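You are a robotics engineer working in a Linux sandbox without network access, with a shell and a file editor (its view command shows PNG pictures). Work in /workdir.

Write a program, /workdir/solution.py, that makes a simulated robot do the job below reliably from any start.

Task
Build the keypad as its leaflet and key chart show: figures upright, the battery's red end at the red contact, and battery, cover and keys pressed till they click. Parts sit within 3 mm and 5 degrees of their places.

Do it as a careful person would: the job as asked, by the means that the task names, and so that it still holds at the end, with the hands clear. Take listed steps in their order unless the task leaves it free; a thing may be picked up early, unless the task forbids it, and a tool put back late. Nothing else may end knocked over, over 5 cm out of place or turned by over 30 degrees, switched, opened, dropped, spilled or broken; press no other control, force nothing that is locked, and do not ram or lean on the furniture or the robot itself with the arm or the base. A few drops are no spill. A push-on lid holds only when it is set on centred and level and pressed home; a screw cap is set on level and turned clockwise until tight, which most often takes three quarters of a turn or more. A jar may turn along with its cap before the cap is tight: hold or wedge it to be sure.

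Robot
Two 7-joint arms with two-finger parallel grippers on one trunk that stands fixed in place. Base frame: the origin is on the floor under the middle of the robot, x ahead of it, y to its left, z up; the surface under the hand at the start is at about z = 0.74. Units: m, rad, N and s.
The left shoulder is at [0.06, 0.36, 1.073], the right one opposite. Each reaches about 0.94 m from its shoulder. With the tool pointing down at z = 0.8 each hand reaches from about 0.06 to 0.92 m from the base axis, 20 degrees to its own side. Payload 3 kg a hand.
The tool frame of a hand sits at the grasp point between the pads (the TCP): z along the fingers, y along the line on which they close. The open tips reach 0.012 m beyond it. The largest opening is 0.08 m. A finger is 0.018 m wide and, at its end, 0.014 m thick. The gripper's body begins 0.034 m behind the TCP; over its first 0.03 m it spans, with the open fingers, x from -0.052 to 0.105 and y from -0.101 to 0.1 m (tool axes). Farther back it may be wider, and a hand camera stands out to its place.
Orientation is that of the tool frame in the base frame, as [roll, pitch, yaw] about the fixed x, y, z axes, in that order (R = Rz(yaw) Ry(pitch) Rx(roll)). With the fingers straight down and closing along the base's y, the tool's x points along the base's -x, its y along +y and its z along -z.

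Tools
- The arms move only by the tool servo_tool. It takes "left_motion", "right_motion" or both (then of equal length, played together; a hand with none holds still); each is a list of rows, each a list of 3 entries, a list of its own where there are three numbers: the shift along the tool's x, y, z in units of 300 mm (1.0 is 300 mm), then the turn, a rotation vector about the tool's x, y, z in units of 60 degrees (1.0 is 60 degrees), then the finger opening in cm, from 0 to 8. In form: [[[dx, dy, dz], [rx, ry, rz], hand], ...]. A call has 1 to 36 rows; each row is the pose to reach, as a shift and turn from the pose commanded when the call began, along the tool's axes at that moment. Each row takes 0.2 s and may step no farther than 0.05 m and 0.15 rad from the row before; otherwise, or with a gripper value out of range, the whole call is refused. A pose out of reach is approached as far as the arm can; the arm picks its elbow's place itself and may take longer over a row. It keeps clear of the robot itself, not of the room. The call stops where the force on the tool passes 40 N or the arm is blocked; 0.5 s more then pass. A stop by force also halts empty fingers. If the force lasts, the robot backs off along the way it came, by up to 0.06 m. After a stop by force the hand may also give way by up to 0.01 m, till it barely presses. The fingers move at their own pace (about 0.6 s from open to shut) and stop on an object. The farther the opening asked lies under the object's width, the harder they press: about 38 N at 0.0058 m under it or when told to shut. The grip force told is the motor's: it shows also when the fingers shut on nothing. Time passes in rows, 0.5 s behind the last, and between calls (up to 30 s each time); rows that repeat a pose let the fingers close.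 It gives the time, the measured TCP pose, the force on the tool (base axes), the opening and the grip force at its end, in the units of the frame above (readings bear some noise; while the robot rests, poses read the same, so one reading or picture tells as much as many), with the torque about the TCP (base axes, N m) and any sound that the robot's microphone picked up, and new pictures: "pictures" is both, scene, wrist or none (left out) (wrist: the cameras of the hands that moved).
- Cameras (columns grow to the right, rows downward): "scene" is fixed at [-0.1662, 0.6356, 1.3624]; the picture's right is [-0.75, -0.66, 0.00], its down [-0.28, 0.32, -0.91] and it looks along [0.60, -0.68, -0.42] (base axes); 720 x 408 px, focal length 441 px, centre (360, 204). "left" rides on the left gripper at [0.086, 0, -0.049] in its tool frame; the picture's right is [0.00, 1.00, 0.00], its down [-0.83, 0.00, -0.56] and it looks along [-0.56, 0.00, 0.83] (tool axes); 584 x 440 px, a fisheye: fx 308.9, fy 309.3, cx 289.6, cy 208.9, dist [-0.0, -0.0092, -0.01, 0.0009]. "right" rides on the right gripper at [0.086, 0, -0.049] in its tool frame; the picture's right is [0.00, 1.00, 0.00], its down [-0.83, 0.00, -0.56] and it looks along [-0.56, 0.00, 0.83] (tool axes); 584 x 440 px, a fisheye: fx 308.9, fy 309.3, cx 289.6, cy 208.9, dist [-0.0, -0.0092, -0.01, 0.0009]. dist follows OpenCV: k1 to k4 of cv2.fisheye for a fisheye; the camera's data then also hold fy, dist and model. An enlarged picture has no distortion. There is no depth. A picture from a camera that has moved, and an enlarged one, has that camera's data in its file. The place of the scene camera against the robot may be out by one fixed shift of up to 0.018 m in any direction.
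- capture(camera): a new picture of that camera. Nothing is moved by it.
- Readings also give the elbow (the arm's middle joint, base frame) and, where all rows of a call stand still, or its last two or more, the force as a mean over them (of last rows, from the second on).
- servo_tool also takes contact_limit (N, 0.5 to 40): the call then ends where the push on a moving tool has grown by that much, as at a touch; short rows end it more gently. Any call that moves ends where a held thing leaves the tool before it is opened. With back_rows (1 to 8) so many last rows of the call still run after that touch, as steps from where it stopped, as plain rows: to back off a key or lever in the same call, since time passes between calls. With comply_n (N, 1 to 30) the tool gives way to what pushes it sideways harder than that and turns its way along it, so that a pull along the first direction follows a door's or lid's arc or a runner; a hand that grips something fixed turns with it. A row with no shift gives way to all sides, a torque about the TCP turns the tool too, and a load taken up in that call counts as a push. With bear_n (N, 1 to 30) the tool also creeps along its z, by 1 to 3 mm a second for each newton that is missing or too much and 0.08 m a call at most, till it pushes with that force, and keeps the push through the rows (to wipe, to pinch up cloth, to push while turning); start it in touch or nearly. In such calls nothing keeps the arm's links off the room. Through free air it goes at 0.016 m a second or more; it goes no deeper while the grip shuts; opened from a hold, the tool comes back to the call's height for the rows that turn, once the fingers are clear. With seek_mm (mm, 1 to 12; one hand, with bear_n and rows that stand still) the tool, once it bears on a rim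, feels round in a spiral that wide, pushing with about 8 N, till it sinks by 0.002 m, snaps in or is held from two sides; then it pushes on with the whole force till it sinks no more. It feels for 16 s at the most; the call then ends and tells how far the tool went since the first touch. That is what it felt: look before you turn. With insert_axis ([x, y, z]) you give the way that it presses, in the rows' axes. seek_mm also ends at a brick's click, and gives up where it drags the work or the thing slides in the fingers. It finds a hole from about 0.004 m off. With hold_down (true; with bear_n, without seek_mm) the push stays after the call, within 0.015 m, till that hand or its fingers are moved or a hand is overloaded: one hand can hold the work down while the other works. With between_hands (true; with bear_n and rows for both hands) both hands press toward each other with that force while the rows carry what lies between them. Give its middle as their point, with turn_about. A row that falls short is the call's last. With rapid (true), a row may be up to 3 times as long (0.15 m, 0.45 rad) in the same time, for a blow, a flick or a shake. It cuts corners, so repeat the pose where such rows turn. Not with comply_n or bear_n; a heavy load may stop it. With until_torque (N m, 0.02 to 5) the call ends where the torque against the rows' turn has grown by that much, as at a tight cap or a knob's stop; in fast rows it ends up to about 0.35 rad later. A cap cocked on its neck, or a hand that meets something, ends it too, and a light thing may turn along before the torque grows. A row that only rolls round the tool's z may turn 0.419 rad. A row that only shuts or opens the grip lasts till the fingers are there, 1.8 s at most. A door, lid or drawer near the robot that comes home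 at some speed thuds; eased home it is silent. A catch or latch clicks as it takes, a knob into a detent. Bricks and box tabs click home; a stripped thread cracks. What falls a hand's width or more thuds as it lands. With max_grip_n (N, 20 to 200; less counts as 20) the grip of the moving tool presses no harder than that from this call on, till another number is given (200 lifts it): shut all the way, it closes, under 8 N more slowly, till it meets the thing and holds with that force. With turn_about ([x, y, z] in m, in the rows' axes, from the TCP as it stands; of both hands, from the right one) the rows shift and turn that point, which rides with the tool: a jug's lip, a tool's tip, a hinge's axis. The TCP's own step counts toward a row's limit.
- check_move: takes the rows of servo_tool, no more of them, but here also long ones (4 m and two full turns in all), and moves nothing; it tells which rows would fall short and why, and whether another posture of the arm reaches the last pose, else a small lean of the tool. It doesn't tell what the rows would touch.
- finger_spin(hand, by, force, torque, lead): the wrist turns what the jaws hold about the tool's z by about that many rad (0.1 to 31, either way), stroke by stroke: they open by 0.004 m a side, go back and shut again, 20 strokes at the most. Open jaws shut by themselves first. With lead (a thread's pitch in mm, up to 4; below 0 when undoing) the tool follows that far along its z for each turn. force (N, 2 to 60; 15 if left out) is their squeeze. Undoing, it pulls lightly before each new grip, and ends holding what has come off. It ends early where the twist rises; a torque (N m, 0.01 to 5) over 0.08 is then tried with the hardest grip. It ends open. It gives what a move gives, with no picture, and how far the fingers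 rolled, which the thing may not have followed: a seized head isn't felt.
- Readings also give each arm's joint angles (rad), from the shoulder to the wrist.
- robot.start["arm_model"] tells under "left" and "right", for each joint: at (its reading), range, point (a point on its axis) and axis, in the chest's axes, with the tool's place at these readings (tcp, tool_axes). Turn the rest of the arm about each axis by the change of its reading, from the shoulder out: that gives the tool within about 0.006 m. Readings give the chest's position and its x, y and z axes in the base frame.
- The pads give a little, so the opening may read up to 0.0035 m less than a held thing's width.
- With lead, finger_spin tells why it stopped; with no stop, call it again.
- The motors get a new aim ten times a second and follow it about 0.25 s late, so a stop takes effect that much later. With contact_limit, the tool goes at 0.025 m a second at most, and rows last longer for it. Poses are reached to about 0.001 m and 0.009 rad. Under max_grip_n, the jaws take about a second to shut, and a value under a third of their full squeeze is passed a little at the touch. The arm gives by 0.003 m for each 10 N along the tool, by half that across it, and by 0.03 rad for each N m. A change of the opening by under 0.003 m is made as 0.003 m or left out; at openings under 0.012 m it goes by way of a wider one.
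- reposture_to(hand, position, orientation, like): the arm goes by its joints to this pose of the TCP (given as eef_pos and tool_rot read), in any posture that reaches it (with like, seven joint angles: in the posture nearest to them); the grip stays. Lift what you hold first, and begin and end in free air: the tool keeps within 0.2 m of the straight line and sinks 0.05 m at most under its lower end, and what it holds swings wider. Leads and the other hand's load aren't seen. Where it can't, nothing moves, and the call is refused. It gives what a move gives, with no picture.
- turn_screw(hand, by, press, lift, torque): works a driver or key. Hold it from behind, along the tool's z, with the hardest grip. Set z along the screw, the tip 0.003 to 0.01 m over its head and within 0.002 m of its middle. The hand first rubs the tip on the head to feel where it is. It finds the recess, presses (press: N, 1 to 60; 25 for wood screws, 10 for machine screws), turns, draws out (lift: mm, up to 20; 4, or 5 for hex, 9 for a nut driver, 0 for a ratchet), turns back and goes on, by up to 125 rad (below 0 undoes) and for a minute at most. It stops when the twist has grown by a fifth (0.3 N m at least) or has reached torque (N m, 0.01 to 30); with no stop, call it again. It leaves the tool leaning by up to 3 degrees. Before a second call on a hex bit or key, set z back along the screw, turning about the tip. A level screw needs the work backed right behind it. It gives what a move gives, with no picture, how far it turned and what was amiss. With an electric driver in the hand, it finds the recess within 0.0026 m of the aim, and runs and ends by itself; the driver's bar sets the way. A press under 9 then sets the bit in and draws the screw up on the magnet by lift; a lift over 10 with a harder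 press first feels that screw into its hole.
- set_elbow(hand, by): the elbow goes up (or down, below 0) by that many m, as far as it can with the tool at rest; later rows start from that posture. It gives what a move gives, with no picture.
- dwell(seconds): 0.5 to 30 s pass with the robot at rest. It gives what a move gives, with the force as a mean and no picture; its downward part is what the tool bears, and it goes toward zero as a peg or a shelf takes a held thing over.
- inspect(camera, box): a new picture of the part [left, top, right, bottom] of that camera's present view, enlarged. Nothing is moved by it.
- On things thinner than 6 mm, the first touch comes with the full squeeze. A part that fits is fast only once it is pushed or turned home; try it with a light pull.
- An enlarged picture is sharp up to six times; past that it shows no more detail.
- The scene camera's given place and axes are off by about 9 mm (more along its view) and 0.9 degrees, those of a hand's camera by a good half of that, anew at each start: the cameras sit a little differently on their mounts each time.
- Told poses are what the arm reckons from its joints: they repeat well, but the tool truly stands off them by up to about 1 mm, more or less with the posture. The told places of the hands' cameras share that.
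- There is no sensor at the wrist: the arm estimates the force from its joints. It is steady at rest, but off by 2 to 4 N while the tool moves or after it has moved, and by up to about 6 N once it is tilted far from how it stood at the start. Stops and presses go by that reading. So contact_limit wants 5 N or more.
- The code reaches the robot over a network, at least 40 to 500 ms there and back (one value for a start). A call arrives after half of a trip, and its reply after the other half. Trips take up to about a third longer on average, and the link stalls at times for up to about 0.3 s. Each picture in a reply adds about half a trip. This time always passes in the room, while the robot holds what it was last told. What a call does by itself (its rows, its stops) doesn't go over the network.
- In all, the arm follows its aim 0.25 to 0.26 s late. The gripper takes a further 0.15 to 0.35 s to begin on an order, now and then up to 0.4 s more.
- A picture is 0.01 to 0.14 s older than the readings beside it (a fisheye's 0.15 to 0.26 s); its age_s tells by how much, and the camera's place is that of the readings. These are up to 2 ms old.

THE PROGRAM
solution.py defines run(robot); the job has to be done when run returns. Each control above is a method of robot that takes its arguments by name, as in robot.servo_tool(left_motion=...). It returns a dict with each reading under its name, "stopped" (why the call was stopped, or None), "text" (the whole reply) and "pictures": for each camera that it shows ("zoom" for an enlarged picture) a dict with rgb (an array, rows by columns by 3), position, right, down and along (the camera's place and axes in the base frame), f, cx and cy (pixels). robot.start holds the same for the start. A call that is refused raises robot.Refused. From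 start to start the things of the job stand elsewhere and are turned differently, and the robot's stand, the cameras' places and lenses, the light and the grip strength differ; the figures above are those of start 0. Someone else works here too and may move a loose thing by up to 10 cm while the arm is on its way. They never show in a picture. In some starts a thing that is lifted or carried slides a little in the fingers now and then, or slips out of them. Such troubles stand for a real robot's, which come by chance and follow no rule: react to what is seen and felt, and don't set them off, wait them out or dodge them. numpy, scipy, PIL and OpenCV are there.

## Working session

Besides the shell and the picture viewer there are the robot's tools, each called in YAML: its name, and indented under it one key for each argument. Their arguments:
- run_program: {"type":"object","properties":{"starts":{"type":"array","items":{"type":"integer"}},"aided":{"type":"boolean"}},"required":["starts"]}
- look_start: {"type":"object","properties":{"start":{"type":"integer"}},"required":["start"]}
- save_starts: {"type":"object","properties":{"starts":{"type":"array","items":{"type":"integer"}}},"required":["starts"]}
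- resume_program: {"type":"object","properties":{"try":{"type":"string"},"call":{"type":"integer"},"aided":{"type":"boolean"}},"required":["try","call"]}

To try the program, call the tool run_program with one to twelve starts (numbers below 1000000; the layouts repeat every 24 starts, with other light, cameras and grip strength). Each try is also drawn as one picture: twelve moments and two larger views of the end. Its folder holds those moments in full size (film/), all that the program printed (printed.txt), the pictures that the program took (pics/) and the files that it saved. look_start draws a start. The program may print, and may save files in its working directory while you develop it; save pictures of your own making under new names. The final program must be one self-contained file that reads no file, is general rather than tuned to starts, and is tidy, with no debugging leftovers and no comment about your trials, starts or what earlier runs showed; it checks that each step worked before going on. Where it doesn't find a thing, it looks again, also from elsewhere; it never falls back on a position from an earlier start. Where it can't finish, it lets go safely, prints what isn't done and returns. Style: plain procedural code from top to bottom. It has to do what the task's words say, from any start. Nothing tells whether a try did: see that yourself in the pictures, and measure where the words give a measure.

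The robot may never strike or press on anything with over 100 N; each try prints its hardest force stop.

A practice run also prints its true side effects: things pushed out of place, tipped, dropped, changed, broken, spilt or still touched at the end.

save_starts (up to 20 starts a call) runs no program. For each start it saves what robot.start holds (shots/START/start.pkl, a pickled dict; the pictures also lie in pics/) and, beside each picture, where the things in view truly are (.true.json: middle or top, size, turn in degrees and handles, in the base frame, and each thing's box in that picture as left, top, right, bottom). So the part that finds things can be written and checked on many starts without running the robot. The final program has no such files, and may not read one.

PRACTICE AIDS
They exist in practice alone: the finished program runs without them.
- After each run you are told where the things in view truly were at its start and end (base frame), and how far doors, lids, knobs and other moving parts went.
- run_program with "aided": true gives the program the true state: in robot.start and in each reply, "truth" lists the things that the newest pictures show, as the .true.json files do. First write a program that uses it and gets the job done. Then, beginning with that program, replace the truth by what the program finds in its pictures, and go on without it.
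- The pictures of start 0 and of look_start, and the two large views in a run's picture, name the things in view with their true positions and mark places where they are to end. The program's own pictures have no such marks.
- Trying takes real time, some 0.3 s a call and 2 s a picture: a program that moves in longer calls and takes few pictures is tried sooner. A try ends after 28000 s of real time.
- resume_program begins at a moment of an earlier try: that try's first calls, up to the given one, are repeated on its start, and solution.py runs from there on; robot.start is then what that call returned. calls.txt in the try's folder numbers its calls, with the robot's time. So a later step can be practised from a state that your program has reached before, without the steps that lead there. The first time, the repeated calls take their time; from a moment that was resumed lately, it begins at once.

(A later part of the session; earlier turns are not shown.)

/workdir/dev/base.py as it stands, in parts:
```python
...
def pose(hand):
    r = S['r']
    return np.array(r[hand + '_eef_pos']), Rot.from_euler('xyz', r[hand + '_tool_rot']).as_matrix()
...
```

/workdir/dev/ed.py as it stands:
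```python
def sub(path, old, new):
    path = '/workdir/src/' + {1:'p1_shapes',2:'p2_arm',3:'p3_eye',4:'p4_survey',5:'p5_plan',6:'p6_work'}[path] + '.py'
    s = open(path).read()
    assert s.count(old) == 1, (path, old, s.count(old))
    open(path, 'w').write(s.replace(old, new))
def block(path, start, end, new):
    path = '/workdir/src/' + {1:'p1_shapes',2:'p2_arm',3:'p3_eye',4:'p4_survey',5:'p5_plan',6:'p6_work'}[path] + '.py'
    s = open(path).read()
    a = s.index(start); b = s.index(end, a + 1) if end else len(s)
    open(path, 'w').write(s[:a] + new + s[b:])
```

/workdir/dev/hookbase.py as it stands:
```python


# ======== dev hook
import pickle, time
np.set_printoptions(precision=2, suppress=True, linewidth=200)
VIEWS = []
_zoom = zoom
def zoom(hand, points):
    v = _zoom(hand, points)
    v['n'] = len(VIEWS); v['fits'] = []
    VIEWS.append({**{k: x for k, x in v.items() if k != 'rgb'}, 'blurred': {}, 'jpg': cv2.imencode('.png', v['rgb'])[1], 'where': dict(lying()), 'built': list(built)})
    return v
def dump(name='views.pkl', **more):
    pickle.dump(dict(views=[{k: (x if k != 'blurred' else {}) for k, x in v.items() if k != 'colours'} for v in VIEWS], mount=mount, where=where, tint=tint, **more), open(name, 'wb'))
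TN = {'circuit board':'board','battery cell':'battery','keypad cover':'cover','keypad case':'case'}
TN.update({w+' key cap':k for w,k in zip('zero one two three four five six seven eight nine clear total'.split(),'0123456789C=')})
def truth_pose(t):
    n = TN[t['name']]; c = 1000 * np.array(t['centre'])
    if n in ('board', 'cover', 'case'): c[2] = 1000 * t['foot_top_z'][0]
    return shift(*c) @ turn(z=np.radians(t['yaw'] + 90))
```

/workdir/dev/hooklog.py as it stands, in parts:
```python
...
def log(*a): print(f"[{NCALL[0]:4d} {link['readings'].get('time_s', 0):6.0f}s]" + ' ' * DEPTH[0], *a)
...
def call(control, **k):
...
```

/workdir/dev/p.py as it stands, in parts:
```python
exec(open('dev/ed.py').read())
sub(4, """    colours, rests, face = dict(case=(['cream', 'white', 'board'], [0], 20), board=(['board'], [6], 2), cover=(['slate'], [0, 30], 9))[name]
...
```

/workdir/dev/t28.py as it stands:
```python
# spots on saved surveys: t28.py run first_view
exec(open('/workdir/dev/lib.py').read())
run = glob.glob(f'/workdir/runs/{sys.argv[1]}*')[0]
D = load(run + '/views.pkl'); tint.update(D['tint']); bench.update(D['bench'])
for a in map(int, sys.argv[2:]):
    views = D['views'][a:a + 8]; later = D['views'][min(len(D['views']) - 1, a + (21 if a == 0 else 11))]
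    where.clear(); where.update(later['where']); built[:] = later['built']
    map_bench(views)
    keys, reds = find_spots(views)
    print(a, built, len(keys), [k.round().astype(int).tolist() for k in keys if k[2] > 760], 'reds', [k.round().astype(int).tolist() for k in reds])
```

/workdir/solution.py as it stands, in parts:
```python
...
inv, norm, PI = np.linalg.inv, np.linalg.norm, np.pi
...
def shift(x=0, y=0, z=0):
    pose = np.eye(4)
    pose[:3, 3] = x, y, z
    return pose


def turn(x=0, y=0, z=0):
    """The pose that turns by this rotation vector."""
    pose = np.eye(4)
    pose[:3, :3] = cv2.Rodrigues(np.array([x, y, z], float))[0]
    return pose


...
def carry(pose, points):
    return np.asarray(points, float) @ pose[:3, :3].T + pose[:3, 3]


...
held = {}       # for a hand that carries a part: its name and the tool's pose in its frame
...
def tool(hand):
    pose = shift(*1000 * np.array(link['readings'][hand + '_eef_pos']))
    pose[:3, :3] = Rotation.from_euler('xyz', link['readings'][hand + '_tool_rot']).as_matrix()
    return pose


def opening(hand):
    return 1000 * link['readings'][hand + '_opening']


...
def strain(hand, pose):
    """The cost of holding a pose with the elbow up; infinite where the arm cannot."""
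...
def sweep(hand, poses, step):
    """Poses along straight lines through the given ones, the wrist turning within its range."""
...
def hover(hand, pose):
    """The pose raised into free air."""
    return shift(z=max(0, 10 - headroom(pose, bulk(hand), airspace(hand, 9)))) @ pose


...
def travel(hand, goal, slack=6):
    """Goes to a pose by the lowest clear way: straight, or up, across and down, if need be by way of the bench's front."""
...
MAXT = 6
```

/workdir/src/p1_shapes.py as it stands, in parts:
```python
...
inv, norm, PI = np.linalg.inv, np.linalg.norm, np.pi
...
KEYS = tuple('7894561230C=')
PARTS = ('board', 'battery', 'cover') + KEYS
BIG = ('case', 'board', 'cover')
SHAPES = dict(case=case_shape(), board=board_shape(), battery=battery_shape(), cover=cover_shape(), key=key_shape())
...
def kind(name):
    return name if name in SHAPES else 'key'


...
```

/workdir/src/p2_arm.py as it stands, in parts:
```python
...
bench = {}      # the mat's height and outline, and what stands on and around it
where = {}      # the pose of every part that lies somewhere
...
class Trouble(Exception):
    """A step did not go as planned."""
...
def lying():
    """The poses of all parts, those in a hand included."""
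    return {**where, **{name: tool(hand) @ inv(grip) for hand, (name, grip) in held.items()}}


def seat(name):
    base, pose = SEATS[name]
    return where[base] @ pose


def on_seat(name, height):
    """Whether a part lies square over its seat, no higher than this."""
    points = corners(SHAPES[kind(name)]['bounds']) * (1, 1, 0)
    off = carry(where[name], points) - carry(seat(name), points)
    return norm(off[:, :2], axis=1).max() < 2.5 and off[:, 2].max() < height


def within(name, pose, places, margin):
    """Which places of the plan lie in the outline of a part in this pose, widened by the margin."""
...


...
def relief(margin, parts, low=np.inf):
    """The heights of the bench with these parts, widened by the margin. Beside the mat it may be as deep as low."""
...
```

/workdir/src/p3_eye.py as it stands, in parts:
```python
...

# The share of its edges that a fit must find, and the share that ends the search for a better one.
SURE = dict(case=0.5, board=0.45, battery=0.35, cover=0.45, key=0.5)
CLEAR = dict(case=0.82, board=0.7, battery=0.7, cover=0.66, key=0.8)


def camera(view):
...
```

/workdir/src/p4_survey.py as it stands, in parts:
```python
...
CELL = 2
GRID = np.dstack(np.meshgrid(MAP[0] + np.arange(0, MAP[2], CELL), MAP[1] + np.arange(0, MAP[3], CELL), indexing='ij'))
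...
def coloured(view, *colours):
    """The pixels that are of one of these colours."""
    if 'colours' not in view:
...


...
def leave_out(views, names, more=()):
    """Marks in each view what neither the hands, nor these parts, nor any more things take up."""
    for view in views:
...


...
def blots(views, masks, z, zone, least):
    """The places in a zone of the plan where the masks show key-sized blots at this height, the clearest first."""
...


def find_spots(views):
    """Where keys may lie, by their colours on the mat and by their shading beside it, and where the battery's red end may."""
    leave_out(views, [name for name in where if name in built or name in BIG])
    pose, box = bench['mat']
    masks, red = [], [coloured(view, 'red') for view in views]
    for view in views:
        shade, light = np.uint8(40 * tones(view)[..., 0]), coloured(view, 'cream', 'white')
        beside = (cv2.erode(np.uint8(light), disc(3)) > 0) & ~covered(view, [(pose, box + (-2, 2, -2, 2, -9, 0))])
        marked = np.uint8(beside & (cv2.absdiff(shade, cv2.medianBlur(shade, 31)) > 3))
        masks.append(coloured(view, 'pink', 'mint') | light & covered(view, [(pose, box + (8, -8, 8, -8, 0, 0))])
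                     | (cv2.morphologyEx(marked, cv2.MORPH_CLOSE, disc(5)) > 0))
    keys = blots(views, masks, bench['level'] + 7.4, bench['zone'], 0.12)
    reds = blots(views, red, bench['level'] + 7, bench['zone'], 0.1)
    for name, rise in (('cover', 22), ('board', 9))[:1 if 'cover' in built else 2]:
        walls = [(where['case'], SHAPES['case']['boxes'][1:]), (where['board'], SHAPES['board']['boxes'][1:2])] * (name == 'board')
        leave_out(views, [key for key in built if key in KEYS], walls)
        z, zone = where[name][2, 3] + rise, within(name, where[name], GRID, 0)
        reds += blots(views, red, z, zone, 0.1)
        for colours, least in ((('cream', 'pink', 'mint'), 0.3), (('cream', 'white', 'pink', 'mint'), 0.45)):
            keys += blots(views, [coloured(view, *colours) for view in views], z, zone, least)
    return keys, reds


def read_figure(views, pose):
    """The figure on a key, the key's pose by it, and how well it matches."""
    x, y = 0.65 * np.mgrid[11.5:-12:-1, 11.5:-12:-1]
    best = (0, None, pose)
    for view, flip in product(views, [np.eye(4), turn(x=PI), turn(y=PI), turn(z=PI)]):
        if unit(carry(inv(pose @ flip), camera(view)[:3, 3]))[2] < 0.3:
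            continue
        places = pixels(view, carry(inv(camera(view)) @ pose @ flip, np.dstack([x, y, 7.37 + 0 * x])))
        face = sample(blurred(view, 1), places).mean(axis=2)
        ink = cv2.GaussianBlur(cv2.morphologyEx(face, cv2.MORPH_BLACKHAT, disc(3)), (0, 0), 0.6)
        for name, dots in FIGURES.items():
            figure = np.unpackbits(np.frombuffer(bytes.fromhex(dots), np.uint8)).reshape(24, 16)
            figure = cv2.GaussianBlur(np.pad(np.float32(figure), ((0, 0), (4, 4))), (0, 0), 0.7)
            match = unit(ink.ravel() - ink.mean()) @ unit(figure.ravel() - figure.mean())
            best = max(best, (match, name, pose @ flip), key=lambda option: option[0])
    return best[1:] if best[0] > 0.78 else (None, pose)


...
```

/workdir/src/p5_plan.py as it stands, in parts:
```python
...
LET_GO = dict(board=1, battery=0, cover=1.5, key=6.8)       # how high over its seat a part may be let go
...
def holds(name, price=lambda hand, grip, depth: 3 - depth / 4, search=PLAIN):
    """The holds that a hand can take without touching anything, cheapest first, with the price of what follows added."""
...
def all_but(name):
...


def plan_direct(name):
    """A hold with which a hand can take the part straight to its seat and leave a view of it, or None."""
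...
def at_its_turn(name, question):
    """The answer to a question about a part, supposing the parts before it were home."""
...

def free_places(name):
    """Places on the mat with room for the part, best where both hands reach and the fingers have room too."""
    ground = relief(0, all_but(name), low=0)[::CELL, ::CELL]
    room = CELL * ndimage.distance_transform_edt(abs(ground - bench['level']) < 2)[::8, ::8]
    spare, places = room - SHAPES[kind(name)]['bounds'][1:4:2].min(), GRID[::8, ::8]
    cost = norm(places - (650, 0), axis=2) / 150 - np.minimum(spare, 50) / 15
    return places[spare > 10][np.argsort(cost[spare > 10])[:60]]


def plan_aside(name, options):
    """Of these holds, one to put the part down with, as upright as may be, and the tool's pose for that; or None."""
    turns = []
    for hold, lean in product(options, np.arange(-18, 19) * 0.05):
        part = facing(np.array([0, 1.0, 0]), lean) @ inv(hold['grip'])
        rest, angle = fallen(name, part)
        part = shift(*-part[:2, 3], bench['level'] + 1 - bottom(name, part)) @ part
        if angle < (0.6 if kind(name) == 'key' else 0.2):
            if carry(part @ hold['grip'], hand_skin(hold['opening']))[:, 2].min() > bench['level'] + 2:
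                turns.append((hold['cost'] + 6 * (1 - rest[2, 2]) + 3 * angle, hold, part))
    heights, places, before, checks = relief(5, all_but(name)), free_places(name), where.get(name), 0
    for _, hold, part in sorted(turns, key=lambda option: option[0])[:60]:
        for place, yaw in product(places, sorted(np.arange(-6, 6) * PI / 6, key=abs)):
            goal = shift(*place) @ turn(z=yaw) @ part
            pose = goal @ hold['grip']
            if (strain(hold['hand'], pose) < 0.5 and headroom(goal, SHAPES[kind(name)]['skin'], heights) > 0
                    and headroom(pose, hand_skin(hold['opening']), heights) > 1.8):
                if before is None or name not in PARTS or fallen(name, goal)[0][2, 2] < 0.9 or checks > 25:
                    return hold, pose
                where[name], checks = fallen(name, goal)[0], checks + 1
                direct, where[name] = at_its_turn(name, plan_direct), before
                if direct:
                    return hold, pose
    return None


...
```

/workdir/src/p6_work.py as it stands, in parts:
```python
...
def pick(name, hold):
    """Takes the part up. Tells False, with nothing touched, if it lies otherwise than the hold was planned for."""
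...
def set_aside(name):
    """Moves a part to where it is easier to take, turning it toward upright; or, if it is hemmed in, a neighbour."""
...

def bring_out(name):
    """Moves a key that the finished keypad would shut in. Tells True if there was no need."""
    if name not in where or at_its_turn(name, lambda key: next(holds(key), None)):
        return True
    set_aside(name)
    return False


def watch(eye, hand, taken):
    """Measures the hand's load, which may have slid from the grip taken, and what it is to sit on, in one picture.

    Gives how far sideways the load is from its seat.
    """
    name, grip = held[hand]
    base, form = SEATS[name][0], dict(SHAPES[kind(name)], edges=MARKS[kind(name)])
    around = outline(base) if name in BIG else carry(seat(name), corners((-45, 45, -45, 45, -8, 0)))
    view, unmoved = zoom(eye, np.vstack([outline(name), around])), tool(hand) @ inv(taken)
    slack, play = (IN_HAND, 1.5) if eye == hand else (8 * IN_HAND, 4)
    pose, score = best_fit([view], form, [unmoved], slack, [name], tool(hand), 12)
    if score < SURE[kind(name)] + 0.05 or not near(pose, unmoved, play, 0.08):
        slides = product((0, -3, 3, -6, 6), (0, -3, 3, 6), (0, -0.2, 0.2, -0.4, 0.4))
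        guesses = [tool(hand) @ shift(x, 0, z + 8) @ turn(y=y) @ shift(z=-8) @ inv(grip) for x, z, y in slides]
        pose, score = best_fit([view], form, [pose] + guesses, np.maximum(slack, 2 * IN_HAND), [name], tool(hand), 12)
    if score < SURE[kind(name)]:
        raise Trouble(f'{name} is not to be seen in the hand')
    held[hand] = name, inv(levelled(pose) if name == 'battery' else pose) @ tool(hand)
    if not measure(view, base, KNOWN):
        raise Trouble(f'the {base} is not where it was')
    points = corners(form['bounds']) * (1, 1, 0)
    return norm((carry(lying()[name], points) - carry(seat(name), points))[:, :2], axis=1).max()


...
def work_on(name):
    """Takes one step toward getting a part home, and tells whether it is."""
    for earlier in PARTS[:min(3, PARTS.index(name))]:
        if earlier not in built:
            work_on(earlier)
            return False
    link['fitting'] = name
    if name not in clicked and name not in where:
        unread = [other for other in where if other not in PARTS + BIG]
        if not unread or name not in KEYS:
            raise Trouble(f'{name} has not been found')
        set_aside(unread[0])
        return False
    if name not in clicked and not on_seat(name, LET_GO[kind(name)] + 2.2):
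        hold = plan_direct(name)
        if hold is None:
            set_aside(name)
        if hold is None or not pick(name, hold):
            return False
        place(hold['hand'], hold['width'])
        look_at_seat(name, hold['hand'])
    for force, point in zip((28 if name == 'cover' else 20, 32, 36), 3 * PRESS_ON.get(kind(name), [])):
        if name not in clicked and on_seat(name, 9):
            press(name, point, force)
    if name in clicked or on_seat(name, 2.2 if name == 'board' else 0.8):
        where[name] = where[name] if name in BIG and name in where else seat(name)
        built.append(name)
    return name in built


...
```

```bash
cd /workdir && cat > /tmp/e2.py <<'E'
exec(open('dev/ed.py').read())
block(4, '''    for name, rise in (('cover', 22), ('board', 9))''', '''def read_figure''', '''    walls_and_display = [(where['case'], SHAPES['case']['boxes'][1:]), (where['board'], SHAPES['board']['boxes'][1:2])]
    for name, rise, pale in [('cover', 22, [])] + [('board', 9, walls_and_display)] * ('cover' not in built):
        leave_out(views, [key for key in built if key in KEYS], pale)
        z, zone = where[name][2, 3] + rise, within(name, where[name], GRID, 0)
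        reds += blots(views, red, z, zone, 0.1)
        for colours, least in ((('cream', 'pink', 'mint'), 0.3), (('cream', 'white', 'pink', 'mint'), 0.45)):
            keys[:0] = blots(views, [coloured(view, *colours) for view in views], z, zone, least)
    return keys, reds


''')
sub(4, '''"""Where keys may lie, by their colours on the mat and by their shading beside it, and where the battery's red end may."""''',
 '''"""Where keys and the battery's red end may lie: on the mat, beside it (keys show by their shading), or on a big part."""''')
block(5, '''def free_places''', '''def plan_aside''', '''def free_places(name):
    """Places on the mat with room for the part.

    The best are in reach of both hands, have room for the fingers too, and spare the part a way across the keypad.
    """
    ground = relief(0, all_but(name), low=0)[::CELL, ::CELL]
    room = CELL * ndimage.distance_transform_edt(abs(ground - bench['level']) < 2)[::8, ::8]
    spare, places = room - SHAPES[kind(name)]['bounds'][1:4:2].min(), GRID[::8, ::8]
    across = within('case', where['case'], np.linspace(lying()[name][:2, 3], places, 20), 8).any(axis=0)
    cost = norm(places - (650, 0), axis=2) / 150 - np.minimum(spare, 50) / 15 + 1.5 * across
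    return places[spare > 10][np.argsort(cost[spare > 10])[:60]]


''')
block(6, '''def bring_out''', '''def watch''', '''def seek(name):
    """For a part that has not been found: turns over a key whose figure could not be read, or else has a new search made."""
    unread = [other for other in where if other not in PARTS + BIG]
    if not unread or name not in KEYS:
        raise Trouble(f'{name} has not been found')
    set_aside(unread[0])


def bring_out(name):
    """Tells True if a key lies where the finished keypad will not shut it in, and else takes a step toward that."""
    if name not in where:
        seek(name)
    elif at_its_turn(name, lambda key: next(holds(key), None)):
        return True
    else:
        set_aside(name)
    return False


''')
sub(6, '''        unread = [other for other in where if other not in PARTS + BIG]
        if not unread or name not in KEYS:
            raise Trouble(f'{name} has not been found')
        set_aside(unread[0])
        return False
    if name not in clicked and not on_seat(name, LET_GO[kind(name)] + 2.2):
        hold = plan_direct(name)
        if hold is None:
            set_aside(name)
        if hold is None or not pick(name, hold):
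            return False
''', '''        seek(name)
        return False
    if name not in clicked and not on_seat(name, LET_GO[kind(name)] + 2.2):
        strays = [other for other in all_but(name) if other not in built and within(name, seat(name), where[other][:2, 3], 8)]
        hold = None if strays else plan_direct(name)
        if hold is None:
            set_aside(strays[0] if strays else name)
        if hold is None or not pick(name, hold):
            return False
''')
sub(6, '''    if score < SURE[kind(name)] + 0.05 or not near''', '''    if score < FIRM[kind(name)] or not near''')
sub(3, '''# The share of its edges that a fit must find, and the share that ends the search for a better one.''', '''# The share of its edges that a fit must find, and the share that ends the search for a better one, lying and in a hand.''')
sub(3, '''key=0.8)
''', '''key=0.8)
FIRM = dict(board=0.67, battery=0.6, cover=0.85, key=0.58)
''')
E
python3 /tmp/e2.py; for r in runs/03[012]_*; do echo $r; timeout 100 python3 dev/t28.py $(basename $r) 0; done 2>&1 | paste - - | cut -c1-170
```

```text
runs/030_start3	0 ['case'] 22 [] reds [[842, 368, 755], [828, 200, 767]]
runs/030_start5	0 ['case'] 24 [] reds [[668, 148, 756], [828, 98, 768]]
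runs/030_start6	0 ['case'] 21 [] reds [[890, 434, 756], [878, 300, 768]]
runs/030_start7	0 ['case'] 29 [] reds [[886, 294, 756], [828, 198, 768]]
runs/031_start32	0 ['case'] 23 [] reds [[594, 166, 756], [828, 250, 767]]
runs/031_start33	0 ['case'] 21 [] reds [[608, 256, 756], [828, 300, 767]]
runs/031_start34	0 ['case'] 20 [] reds [[910, 118, 756], [828, 200, 768]]
runs/031_start35	0 ['case'] 23 [] reds [[732, 132, 756], [826, 198, 767]]
runs/031_start36	0 ['case'] 23 [] reds [[700, 248, 756], [826, 148, 769]]
runs/031_start38	0 ['case'] 23 [] reds [[596, 156, 756], [828, 100, 768]]
runs/032_start40	0 ['case'] 26 [] reds [[736, 402, 756], [828, 298, 768]]
runs/032_start42	0 ['case'] 24 [] reds [[884, 100, 756], [828, 198, 767]]
runs/032_start43	0 ['case'] 25 [] reds [[886, 210, 756], [828, 248, 768]]
runs/032_start45	0 ['case'] 21 [] reds [[828, 278, 756], [826, 148, 768]]
runs/032_start46	0 ['case'] 23 [] reds [[624, 184, 756], [828, 198, 768]]
runs/032_start47	0 ['case'] 26 [] reds [[578, 412, 757], [828, 300, 768]]
```

```bash
cd /workdir && cat > /tmp/e3.py <<'E'
exec(open('dev/ed.py').read())
sub(6, '''        strays = [other for other in all_but(name) if other not in built and within(name, seat(name), where[other][:2, 3], 8)]
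''', '''        strays = [other for other, pose in all_but(name).items()
                  if other not in (*built, *clicked) and within(name, seat(name), pose[:2, 3], 8)]
''')
E
python3 /tmp/e3.py
cat > dev/hookdrop.py <<'E'

# ======== drop experiment
DROP = dict(rng=None, plan=None)
def drop_now(hand):
    name = held[hand][0]; p = lying()[name][:3, 3]
    del held[hand]
    call('servo_tool', **{hand + '_motion': [[[0, 0, 0], [0, 0, 0], min(8, opening(hand) / 10 + 1.0)]]})
    call('servo_tool', **{hand + '_motion': [[[0, 0, 0], [0, 0, 0], 0]]})
    raise Trouble(f'{name} DROPPED at {p.round()} case {where["case"][:2, 3].round()}')
_move = move
def move(hand, *poses, step=42, rest=0, **options):
    if hand in held and len(poses) > 1 and DROP['plan'].get(held[hand][0]):
        f = DROP['plan'][held[hand][0]].pop()
        path = sweep(hand, [tool(hand), *poses], 5)
        d = np.array([norm(p[:2, 3] - path[-1][:2, 3]) for p in path])
        k = int(np.argmax(d <= f)) if f > 1 else int(f * (len(path) - 1))
        _move(hand, *path[:k + 1][::-6][::-1], step=step)
        drop_now(hand)
    return _move(hand, *poses, step=step, rest=rest, **options)
_bring_out = bring_out
def bring_out(name):
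    if name in DROP['into'] and name in where:
        base = DROP['into'].pop(name); hold = next(holds(name), None)
        if hold and pick(name, hold):
            hand = hold['hand']; r = DROP['rng']
            p = carry(where[base], (r.uniform(-70, 70), r.uniform(-40, 40), 40))
            for yaw in r.uniform(-PI, PI, 30):
                goal = shift(*p) @ turn(z=yaw) @ held[hand][1]
                if strain(hand, goal) < 0.3: break
            travel(hand, hover(hand, goal)); drop_now(hand)
    return _bring_out(name)
_begin = begin
def begin(robot):
    _begin(robot)
    r = DROP['rng'] = np.random.default_rng(int(abs(robot.start['left_eef_pos'][0] * 1e4 + robot.start['right_eef_pos'][1] * 1e5)) + SEED)
    DROP['plan'], DROP['into'] = plan_drops(r)
    log('!! plan', DROP['plan'], DROP['into'])
E
cat > dev/mkdrop.sh <<'E'
#!/bin/bash
# mkdrop.sh MAXT planfile
cd /workdir; cat src/p*.py dev/hookbase.py dev/hooklog.py dev/hookdrop.py $2 > solution.py; echo "MAXT = ${1:-2}" >> solution.py; python3 -c "import ast;ast.parse(open('solution.py').read())" && echo ok
E
chmod +x dev/mkdrop.sh
cat > dev/plan1.py <<'E'
SEED = 1
def plan_drops(r):
    keys = [str(k) for k in r.permutation(KEYS)]
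    return {keys[3]: [r.uniform(2, 50)], keys[4]: [r.uniform(2, 60)]}, {keys[0]: 'case', keys[1]: 'cover'}
E
dev/mkdrop.sh 12 dev/plan1.py
```

```text
ok
```

run_program:
  starts: [48,50,52,53,57,62]
  aided: true

```text
start 48: the program ran to its end; ended at 2839 s after 1076 calls; force stops 0; side effects: np cover on the floor; picture: runs/033_start48/film.png
truly, at the start (base frame, m): circuit board middle [0.816, 0.225, 0.77], turned -90.0 degrees; battery cell middle [0.665, 0.139, 0.756], turned 154.0 degrees; keypad cover middle [0.815, -0.115, 0.76], turned -90.0 degrees; seven key cap middle [0.849, 0.35, 0.756], turned 116.0 degrees; eight key cap middle [0.62, -0.178, 0.756], turned 171.0 degrees; nine key cap middle [0.6, -0.06, 0.756], turned 82.0 degrees; four key cap middle [0.597, 0.061, 0.756], turned 128.0 degrees; five key cap middle [0.688, 0.22, 0.756], turned 128.0 degrees; six key cap middle [0.743, -0.193, 0.756], turned 86.0 degrees; one key cap middle [0.861, 0.062, 0.756], turned -58.0 degrees; two key cap middle [0.757, 0.137, 0.756], turned -140.0 degrees; three key cap middle [0.699, -0.079, 0.756], turned 115.0 degrees; zero key cap middle [0.588, -0.231, 0.756], turned 11.0 degrees; clear key cap middle [0.837, 0.31, 0.756], turned 145.0 degrees; total key cap middle [0.596, 0.205, 0.756], turned -63.0 degrees; peg middle [0.62, 0.42, 0.746], turned -6.0 degrees
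truly, at the end (base frame, m): circuit board middle [0.729, 0.053, 0.771], turned -90.0 degrees; battery cell middle [0.741, 0.053, 0.77], turned -90.0 degrees; keypad cover middle [0.428, -0.406, 0.011], turned 179.0 degrees; seven key cap middle [0.605, 0.131, 0.756], turned 0.0 degrees; eight key cap middle [0.62, -0.178, 0.756], turned 171.0 degrees; nine key cap middle [0.6, -0.06, 0.756], turned 82.0 degrees; four key cap middle [0.597, 0.061, 0.756], turned 128.0 degrees; five key cap middle [0.688, 0.22, 0.756], turned 128.0 degrees; six key cap middle [0.743, -0.193, 0.756], turned 86.0 degrees; one key cap middle [0.876, 0.131, 0.756], turned -64.0 degrees; two key cap middle [0.757, 0.137, 0.756], turned -140.0 degrees; three key cap middle [0.699, -0.079, 0.756], turned 115.0 degrees; zero key cap middle [0.588, -0.231, 0.756], turned 11.0 degrees; clear key cap middle [0.785, 0.072, 0.79], turned -145.0 degrees; total key cap middle [0.596, 0.205, 0.756], turned -63.0 degrees; blue scrap tray middle [0.63, -0.56, 0.751], turned -90.0 degrees
stopped by hook
n 61.2 seen [-3.07  2.44 -2.75]
[ 804   2150s]     SLID cover [-3.74  1.66  1.67] tilt 2 open 61.2 seen [-4.18  2.21 -2.49]
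[ 807   2153s]     SLID cover [-3.8   1.27  0.59] tilt 1 open 61.2 seen [-3.95  1.87 -2.5 ]
[ 807   2153s]  !! cover has slid too far in the fingers sc [] v284
[ 942   2514s]     SLID cover [-1.18 -0.81  2.75] tilt 2 open 38.0 seen [-2.97 -0.44 -0.1 ]
[ 946   2522s]     SLID cover [-0.51 -1.14  5.59] tilt 5 open 38.4 seen [-4.22 -1.03 -1.53]
[ 954   2532s]     SLID cover [-2.55 -1.21  1.66] tilt 3 open 38.4 seen [-5.24 -1.19 -1.86]
[ 958   2536s]     SLID cover [-3.32 -1.16  3.38] tilt 4 open 38.4 seen [-5.86 -1.18 -2.02]
[ 962   2540s]     SLID cover [-4.13 -2.68  6.95] tilt 9 open 38.4 seen [-7.72 -1.43 -2.65]
[ 966   2545s]     SLID cover [-6.35 -2.44  2.47] tilt 4 open 38.4 seen [-8.37 -1.59 -3.19]
[ 967   2548s]  !! cover slipped out of the right hand sc [] v331
[ 995   2623s]   !! the cover is not to be seen sc [0.2, 0.22, 0.19] v341
[1019   2688s]   !! the cover is not to be seen sc [0.17, 0.15, 0.13] v351
[1047   2764s]   !! the cover is not to be seen sc [0.11, 0.15, 0.14] v361
[1076   2839s]   !! the cover is not to be seen sc [0.22, 0.24, 0.19] v371
built 3 real 2372 views 372 {'dwell': (13, 24), 'servo': (657, 1299), 'inspe': (372, 377), 'set_e': (34, 27)} swivel 56 cpu 604

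start 50: the program ran to its end; ended at 3050 s after 1407 calls; force stops 0; side effects: none; picture: runs/033_start50/film.png
truly, at the start (base frame, m): circuit board middle [0.816, 0.025, 0.77], turned -90.0 degrees; battery cell middle [0.59, 0.005, 0.756], turned 139.0 degrees; keypad cover middle [0.829, -0.33, 0.76], turned -134.0 degrees; seven key cap middle [0.597, -0.159, 0.756], turned -169.0 degrees; eight key cap middle [0.895, -0.131, 0.756], turned 54.0 degrees; nine key cap middle [0.635, -0.263, 0.756], turned 174.0 degrees; four key cap middle [0.59, -0.2, 0.756], turned -91.0 degrees; five key cap middle [0.648, -0.061, 0.756], turned -57.0 degrees; six key cap middle [0.579, -0.433, 0.756], turned 16.0 degrees; one key cap middle [0.783, -0.048, 0.756], turned 1.0 degrees; two key cap middle [0.636, 0.152, 0.756], turned -85.0 degrees; three key cap middle [0.597, -0.28, 0.756], turned 166.0 degrees; zero key cap middle [0.595, -0.06, 0.756], turned -172.0 degrees; clear key cap middle [0.854, -0.051, 0.756], turned -8.0 degrees; total key cap middle [0.807, 0.165, 0.756], turned -16.0 degrees; peg middle [0.62, 0.22, 0.746], turned -6.0 degrees
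truly, at the end (base frame, m): circuit board middle [0.742, -0.145, 0.771], turned -90.0 degrees; battery cell middle [0.753, -0.145, 0.77], turned -90.0 degrees; keypad cover middle [0.74, -0.145, 0.79], turned -90.0 degrees; seven key cap middle [0.764, -0.118, 0.798], turned -92.0 degrees; eight key cap middle [0.764, -0.145, 0.798], turned -90.0 degrees; nine key cap middle [0.764, -0.172, 0.798], turned -90.0 degrees; four key cap middle [0.733, -0.118, 0.798], turned -90.0 degrees; five key cap middle [0.733, -0.145, 0.798], turned -88.0 degrees; six key cap middle [0.733, -0.172, 0.798], turned -89.0 degrees; one key cap middle [0.702, -0.118, 0.798], turned -90.0 degrees; two key cap middle [0.702, -0.145, 0.798], turned -89.0 degrees; three key cap middle [0.702, -0.172, 0.798], turned -90.0 degrees; zero key cap middle [0.671, -0.118, 0.798], turned -90.0 degrees; clear key cap middle [0.671, -0.145, 0.798], turned -91.0 degrees; total key cap middle [0.671, -0.172, 0.798], turned -90.0 degrees; peg middle [0.62, -0.52, 0.746], turned 5.0 degrees
[   0      0s] !! plan {'5': [33.90867562675983], '6': [15.467297174322235]} {'8': 'case', '4': 'cover'}
[ 180    338s] !! 8 DROPPED at [ 739. -104.  821.] case [ 740. -145.] sc [] v46
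[ 243    474s] !! 4 DROPPED at [ 775. -317.  822.] case [ 740. -145.] sc [] v63
[ 482    881s]  !! 5 DROPPED at [ 713. -124.  823.] case [ 739. -143.] sc [] v107
[ 592   1191s] !! 5 has not been found sc [] v153
[ 724   1576s] !! 5 has not been found sc [] v206
[ 833   1884s] !! 5 has not been found sc [] v249
[ 929   2146s] !! 5 has not been found sc [] v288
[1026   2411s] !! 5 has not been found sc [] v329
[1066   2512s]   !! the fingers did not shut on 5 sc [] v342
[1151   2674s]  !! 6 DROPPED at [ 725. -185.  823.] case [ 739. -143.] sc [] v361
The keypad is built.
built 16 real 2569 views 411 {'dwell': (12, 15), 'servo': (954, 1500), 'inspe': (411, 368), 'set_e': (30, 22)} swivel 66 cpu 618

start 52: the program ran to its end; ended at 1422 s after 753 calls; force stops 0; side effects: none; picture: runs/033_start52/film.png
truly, at the start (base frame, m): circuit board middle [0.816, 0.175, 0.77], turned -90.0 degrees; battery cell middle [0.583, 0.343, 0.752], turned 60.0 degrees; keypad cover middle [0.815, -0.165, 0.76], turned -90.0 degrees; seven key cap middle [0.568, 0.167, 0.756], turned -56.0 degrees; eight key cap middle [0.653, -0.126, 0.756], turned -2.0 degrees; nine key cap middle [0.572, -0.177, 0.756], turned 91.0 degrees; four key cap middle [0.583, -0.12, 0.756], turned -64.0 degrees; five key cap middle [0.871, 0.085, 0.756], turned 59.0 degrees; six key cap middle [0.747, -0.268, 0.756], turned 133.0 degrees; one key cap middle [0.765, 0.105, 0.756], turned -6.0 degrees; two key cap middle [0.576, -0.083, 0.756], turned -170.0 degrees; three key cap middle [0.873, -0.066, 0.756], turned -109.0 degrees; zero key cap middle [0.658, -0.091, 0.756], turned 80.0 degrees; clear key cap middle [0.729, 0.284, 0.756], turned 147.0 degrees; total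 key cap middle [0.606, -0.006, 0.756], turned -68.0 degrees; peg middle [0.62, -0.37, 0.746], turned 5.0 degrees
truly, at the end (base frame, m): circuit board middle [0.742, 0.004, 0.771], turned -90.0 degrees; battery cell middle [0.753, 0.004, 0.771], turned -90.0 degrees; keypad cover middle [0.74, 0.005, 0.79], turned -90.0 degrees; seven key cap middle [0.764, 0.032, 0.798], turned -90.0 degrees; eight key cap middle [0.764, 0.005, 0.798], turned -92.0 degrees; nine key cap middle [0.764, -0.022, 0.798], turned -90.0 degrees; four key cap middle [0.733, 0.032, 0.798], turned -90.0 degrees; five key cap middle [0.733, 0.005, 0.798], turned -91.0 degrees; six key cap middle [0.733, -0.022, 0.798], turned -88.0 degrees; one key cap middle [0.702, 0.032, 0.798], turned -90.0 degrees; two key cap middle [0.702, 0.005, 0.798], turned -91.0 degrees; three key cap middle [0.702, -0.022, 0.798], turned -90.0 degrees; zero key cap middle [0.671, 0.032, 0.798], turned -90.0 degrees; clear key cap middle [0.671, 0.005, 0.798], turned -89.0 degrees; total key cap middle [0.671, -0.022, 0.798], turned -90.0 degrees; peg middle [0.62, 0.435, 0.746], turned 8.0 degrees
[   0      0s] !! plan {'0': [18.608784831791986], '7': [45.33220216100004]} {'4': 'case', '3': 'cover'}
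[ 134    276s] !! 4 DROPPED at [740. -18. 822.] case [740.   4.] sc [] v42
[ 189    434s]   !! 0 DROPPED at [609.  53. 821.] case [740.   4.] sc [] v60
[ 319    722s]  !! 7 DROPPED at [727.  56. 821.] case [741.   5.] sc [] v86
The keypad is built.
built 16 real 1230 views 164 {'dwell': (5, 4), 'servo': (570, 854), 'inspe': (164, 163), 'set_e': (14, 11)} swivel 39 cpu 162

start 53: the program ran to its end; ended at 1417 s after 778 calls; force stops 0; side effects: none; picture: runs/033_start53/film.png
truly, at the start (base frame, m): circuit board middle [0.816, 0.125, 0.77], turned -90.0 degrees; battery cell middle [0.67, 0.13, 0.756], turned 101.0 degrees; keypad cover middle [0.834, -0.214, 0.76], turned -105.0 degrees; seven key cap middle [0.625, -0.092, 0.756], turned 20.0 degrees; eight key cap middle [0.596, -0.046, 0.756], turned 55.0 degrees; nine key cap middle [0.717, 0.037, 0.756], turned 116.0 degrees; four key cap middle [0.708, -0.185, 0.756], turned 135.0 degrees; five key cap middle [0.825, 0.237, 0.756], turned -103.0 degrees; six key cap middle [0.823, -0.335, 0.756], turned -98.0 degrees; one key cap middle [0.657, -0.131, 0.756], turned -169.0 degrees; two key cap middle [0.593, 0.099, 0.756], turned 46.0 degrees; three key cap middle [0.587, -0.33, 0.756], turned -29.0 degrees; zero key cap middle [0.866, -0.084, 0.756], turned 141.0 degrees; clear key cap middle [0.653, 0.253, 0.756], turned -23.0 degrees; total key cap middle [0.629, 0.069, 0.756], turned 95.0 degrees; peg middle [0.62, -0.42, 0.746], turned 5.0 degrees
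truly, at the end (base frame, m): circuit board middle [0.742, -0.045, 0.771], turned -90.0 degrees; battery cell middle [0.753, -0.045, 0.77], turned -90.0 degrees; keypad cover middle [0.74, -0.045, 0.79], turned -90.0 degrees; seven key cap middle [0.764, -0.018, 0.798], turned -90.0 degrees; eight key cap middle [0.764, -0.045, 0.798], turned -90.0 degrees; nine key cap middle [0.764, -0.072, 0.798], turned -90.0 degrees; four key cap middle [0.733, -0.018, 0.798], turned -90.0 degrees; five key cap middle [0.733, -0.045, 0.798], turned -90.0 degrees; six key cap middle [0.733, -0.072, 0.798], turned -91.0 degrees; one key cap middle [0.702, -0.018, 0.798], turned -89.0 degrees; two key cap middle [0.702, -0.045, 0.798], turned -90.0 degrees; three key cap middle [0.702, -0.072, 0.798], turned -89.0 degrees; zero key cap middle [0.671, -0.018, 0.798], turned -90.0 degrees; clear key cap middle [0.671, -0.045, 0.798], turned -89.0 degrees; total key cap middle [0.671, -0.072, 0.798], turned -90.0 degrees; peg middle [0.62, -0.42, 0.746], turned 5.0 degrees
[   0      0s] !! plan {'5': [36.99230952017898], '6': [10.712245109707865]} {'7': 'case', '8': 'cover'}
[ 156    319s] !! 7 DROPPED at [696. -24. 821.] case [740. -45.] sc [] v43
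[ 220    461s] !! 8 DROPPED at [ 848. -240.  821.] case [740. -45.] sc [] v60
[ 319    662s]     SLID 7 [-1.92  0.24 -1.6 ] tilt 1 open 17.3 seen [-0.8  -0.05 -1.38]
[ 437    839s]   !! 5 DROPPED at [710. 136. 821.] case [739. -44.] sc [] v101
[ 506    980s]  !! 6 DROPPED at [737. -81. 822.] case [739. -43.] sc [] v116
The keypad is built.
built 16 real 1208 views 168 {'dwell': (6, 5), 'servo': (594, 880), 'inspe': (168, 168), 'set_e': (10, 7)} swivel 34 cpu 117

start 57: the program ran to its end; ended at 2083 s after 984 calls; force stops 0; side effects: none; picture: runs/033_start57/film.png
truly, at the start (base frame, m): circuit board middle [0.816, 0.325, 0.77], turned -90.0 degrees; battery cell middle [0.621, 0.262, 0.756], turned -154.0 degrees; keypad cover middle [0.792, -0.034, 0.76], turned 7.0 degrees; seven key cap middle [0.919, 0.261, 0.756], turned -178.0 degrees; eight key cap middle [0.681, 0.295, 0.756], turned -111.0 degrees; nine key cap middle [0.667, 0.067, 0.756], turned -6.0 degrees; four key cap middle [0.573, 0.02, 0.756], turned 43.0 degrees; five key cap middle [0.664, 0.412, 0.756], turned -96.0 degrees; six key cap middle [0.625, -0.044, 0.756], turned -34.0 degrees; one key cap middle [0.749, 0.409, 0.756], turned 157.0 degrees; two key cap middle [0.567, 0.353, 0.756], turned -111.0 degrees; three key cap middle [0.599, -0.151, 0.756], turned 12.0 degrees; zero key cap middle [0.572, -0.088, 0.756], turned -82.0 degrees; clear key cap middle [0.867, 0.451, 0.756], turned 48.0 degrees; total key cap middle [0.802, 0.232, 0.756], turned 151.0 degrees; peg middle [0.62, 0.52, 0.746], turned -6.0 degrees
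truly, at the end (base frame, m): circuit board middle [0.741, 0.154, 0.771], turned -90.0 degrees; battery cell middle [0.752, 0.154, 0.77], turned -90.0 degrees; keypad cover middle [0.74, 0.155, 0.79], turned -90.0 degrees; seven key cap middle [0.764, 0.182, 0.798], turned -90.0 degrees; eight key cap middle [0.764, 0.155, 0.798], turned -89.0 degrees; nine key cap middle [0.764, 0.128, 0.798], turned -90.0 degrees; four key cap middle [0.733, 0.182, 0.798], turned -89.0 degrees; five key cap middle [0.733, 0.155, 0.798], turned -90.0 degrees; six key cap middle [0.733, 0.128, 0.798], turned -90.0 degrees; one key cap middle [0.702, 0.182, 0.798], turned -90.0 degrees; two key cap middle [0.702, 0.155, 0.798], turned -90.0 degrees; three key cap middle [0.702, 0.128, 0.798], turned -90.0 degrees; zero key cap middle [0.671, 0.182, 0.798], turned -90.0 degrees; clear key cap middle [0.671, 0.155, 0.798], turned -91.0 degrees; total key cap middle [0.671, 0.128, 0.798], turned -89.0 degrees; blue scrap tray middle [0.63, -0.46, 0.751], turned -90.0 degrees
[   0      0s] !! plan {'2': [28.477965771491963], '=': [28.196877831021677]} {'8': 'case', '7': 'cover'}
[ 147    314s] !! 7 DROPPED at [813. -78. 821.] case [739. 156.] sc [] v43
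[ 199    448s] !! 8 DROPPED at [683. 147. 821.] case [739. 155.] sc [] v60
[ 306    709s]    !! 7 is not where it was sc [0.0, 0.0] v84
[ 425    957s]  !! 9 slipped out of the left hand sc [] v110
[ 489   1092s]     SLID 4 [-1.19 -0.3   2.21] tilt 0 open 16.8 seen [ 0.09 -0.31  0.98]
[ 541   1172s]  !! 6 slipped out of the left hand sc [] v133
[ 639   1361s]  !! 2 DROPPED at [688. 175. 822.] case [740. 154.] sc [] v155
[ 729   1590s]  !! 2 slipped out of the left hand sc [] v177
[ 788   1714s]  !! 3 slipped out of the left hand sc [] v192
[ 926   1962s]   !! = DROPPED at [665.  23. 822.] case [740. 154.] sc [] v219
The keypad is built.
built 16 real 1619 views 235 {'dwell': (11, 9), 'servo': (727, 1130), 'inspe': (235, 249), 'set_e': (11, 12)} swivel 58 cpu 182

start 62: the program ran to its end; ended at 1659 s after 935 calls; force stops 0; side effects: none; picture: runs/033_start62/film.png
truly, at the start (base frame, m): circuit board middle [0.816, 0.125, 0.77], turned -90.0 degrees; battery cell middle [0.597, 0.14, 0.756], turned 93.0 degrees; keypad cover middle [0.796, -0.23, 0.76], turned -10.0 degrees; seven key cap middle [0.706, -0.125, 0.756], turned -76.0 degrees; eight key cap middle [0.888, -0.268, 0.756], turned -121.0 degrees; nine key cap middle [0.607, -0.185, 0.756], turned 3.0 degrees; four key cap middle [0.665, -0.197, 0.756], turned -179.0 degrees; five key cap middle [0.606, 0.264, 0.756], turned 30.0 degrees; six key cap middle [0.574, -0.144, 0.756], turned 156.0 degrees; one key cap middle [0.7, 0.068, 0.756], turned -114.0 degrees; two key cap middle [0.747, 0.22, 0.756], turned 30.0 degrees; three key cap middle [0.903, -0.136, 0.756], turned -46.0 degrees; zero key cap middle [0.65, -0.144, 0.756], turned -137.0 degrees; clear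 key cap middle [0.642, 0.144, 0.756], turned -172.0 degrees; total key cap middle [0.64, 0.063, 0.756], turned -62.0 degrees; peg middle [0.62, 0.32, 0.746], turned -6.0 degrees
truly, at the end (base frame, m): circuit board middle [0.742, -0.045, 0.771], turned -90.0 degrees; battery cell middle [0.753, -0.045, 0.77], turned -90.0 degrees; keypad cover middle [0.74, -0.045, 0.79], turned -90.0 degrees; seven key cap middle [0.764, -0.018, 0.798], turned -90.0 degrees; eight key cap middle [0.764, -0.045, 0.798], turned -89.0 degrees; nine key cap middle [0.765, -0.072, 0.798], turned -92.0 degrees; four key cap middle [0.733, -0.018, 0.798], turned -90.0 degrees; five key cap middle [0.733, -0.045, 0.798], turned -90.0 degrees; six key cap middle [0.734, -0.072, 0.798], turned -90.0 degrees; one key cap middle [0.702, -0.018, 0.798], turned -90.0 degrees; two key cap middle [0.702, -0.045, 0.798], turned -92.0 degrees; three key cap middle [0.703, -0.072, 0.798], turned -90.0 degrees; zero key cap middle [0.671, -0.018, 0.798], turned -90.0 degrees; clear key cap middle [0.671, -0.045, 0.798], turned -89.0 degrees; total key cap middle [0.672, -0.072, 0.798], turned -90.0 degrees; peg middle [0.62, -0.42, 0.746], turned 5.0 degrees
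[   0      0s] !! plan {'9': [27.41798862164164], '7': [25.515536713035782]} {'8': 'case', '5': 'cover'}
[ 161    306s] !! 8 DROPPED at [754. -13. 821.] case [739. -45.] sc [] v46
[ 222    459s] !! no clear way for the left hand sc [] v63
[ 343    669s]  !! 7 DROPPED at [752. -40. 822.] case [740. -44.] sc [] v90
[ 508    978s]  !! 9 DROPPED at [744. -85. 823.] case [739. -42.] sc [] v123
The keypad is built.
built 16 real 1446 views 204 {'dwell': (6, 6), 'servo': (706, 1018), 'inspe': (204, 193), 'set_e': (19, 17)} swivel 49 cpu 170
```

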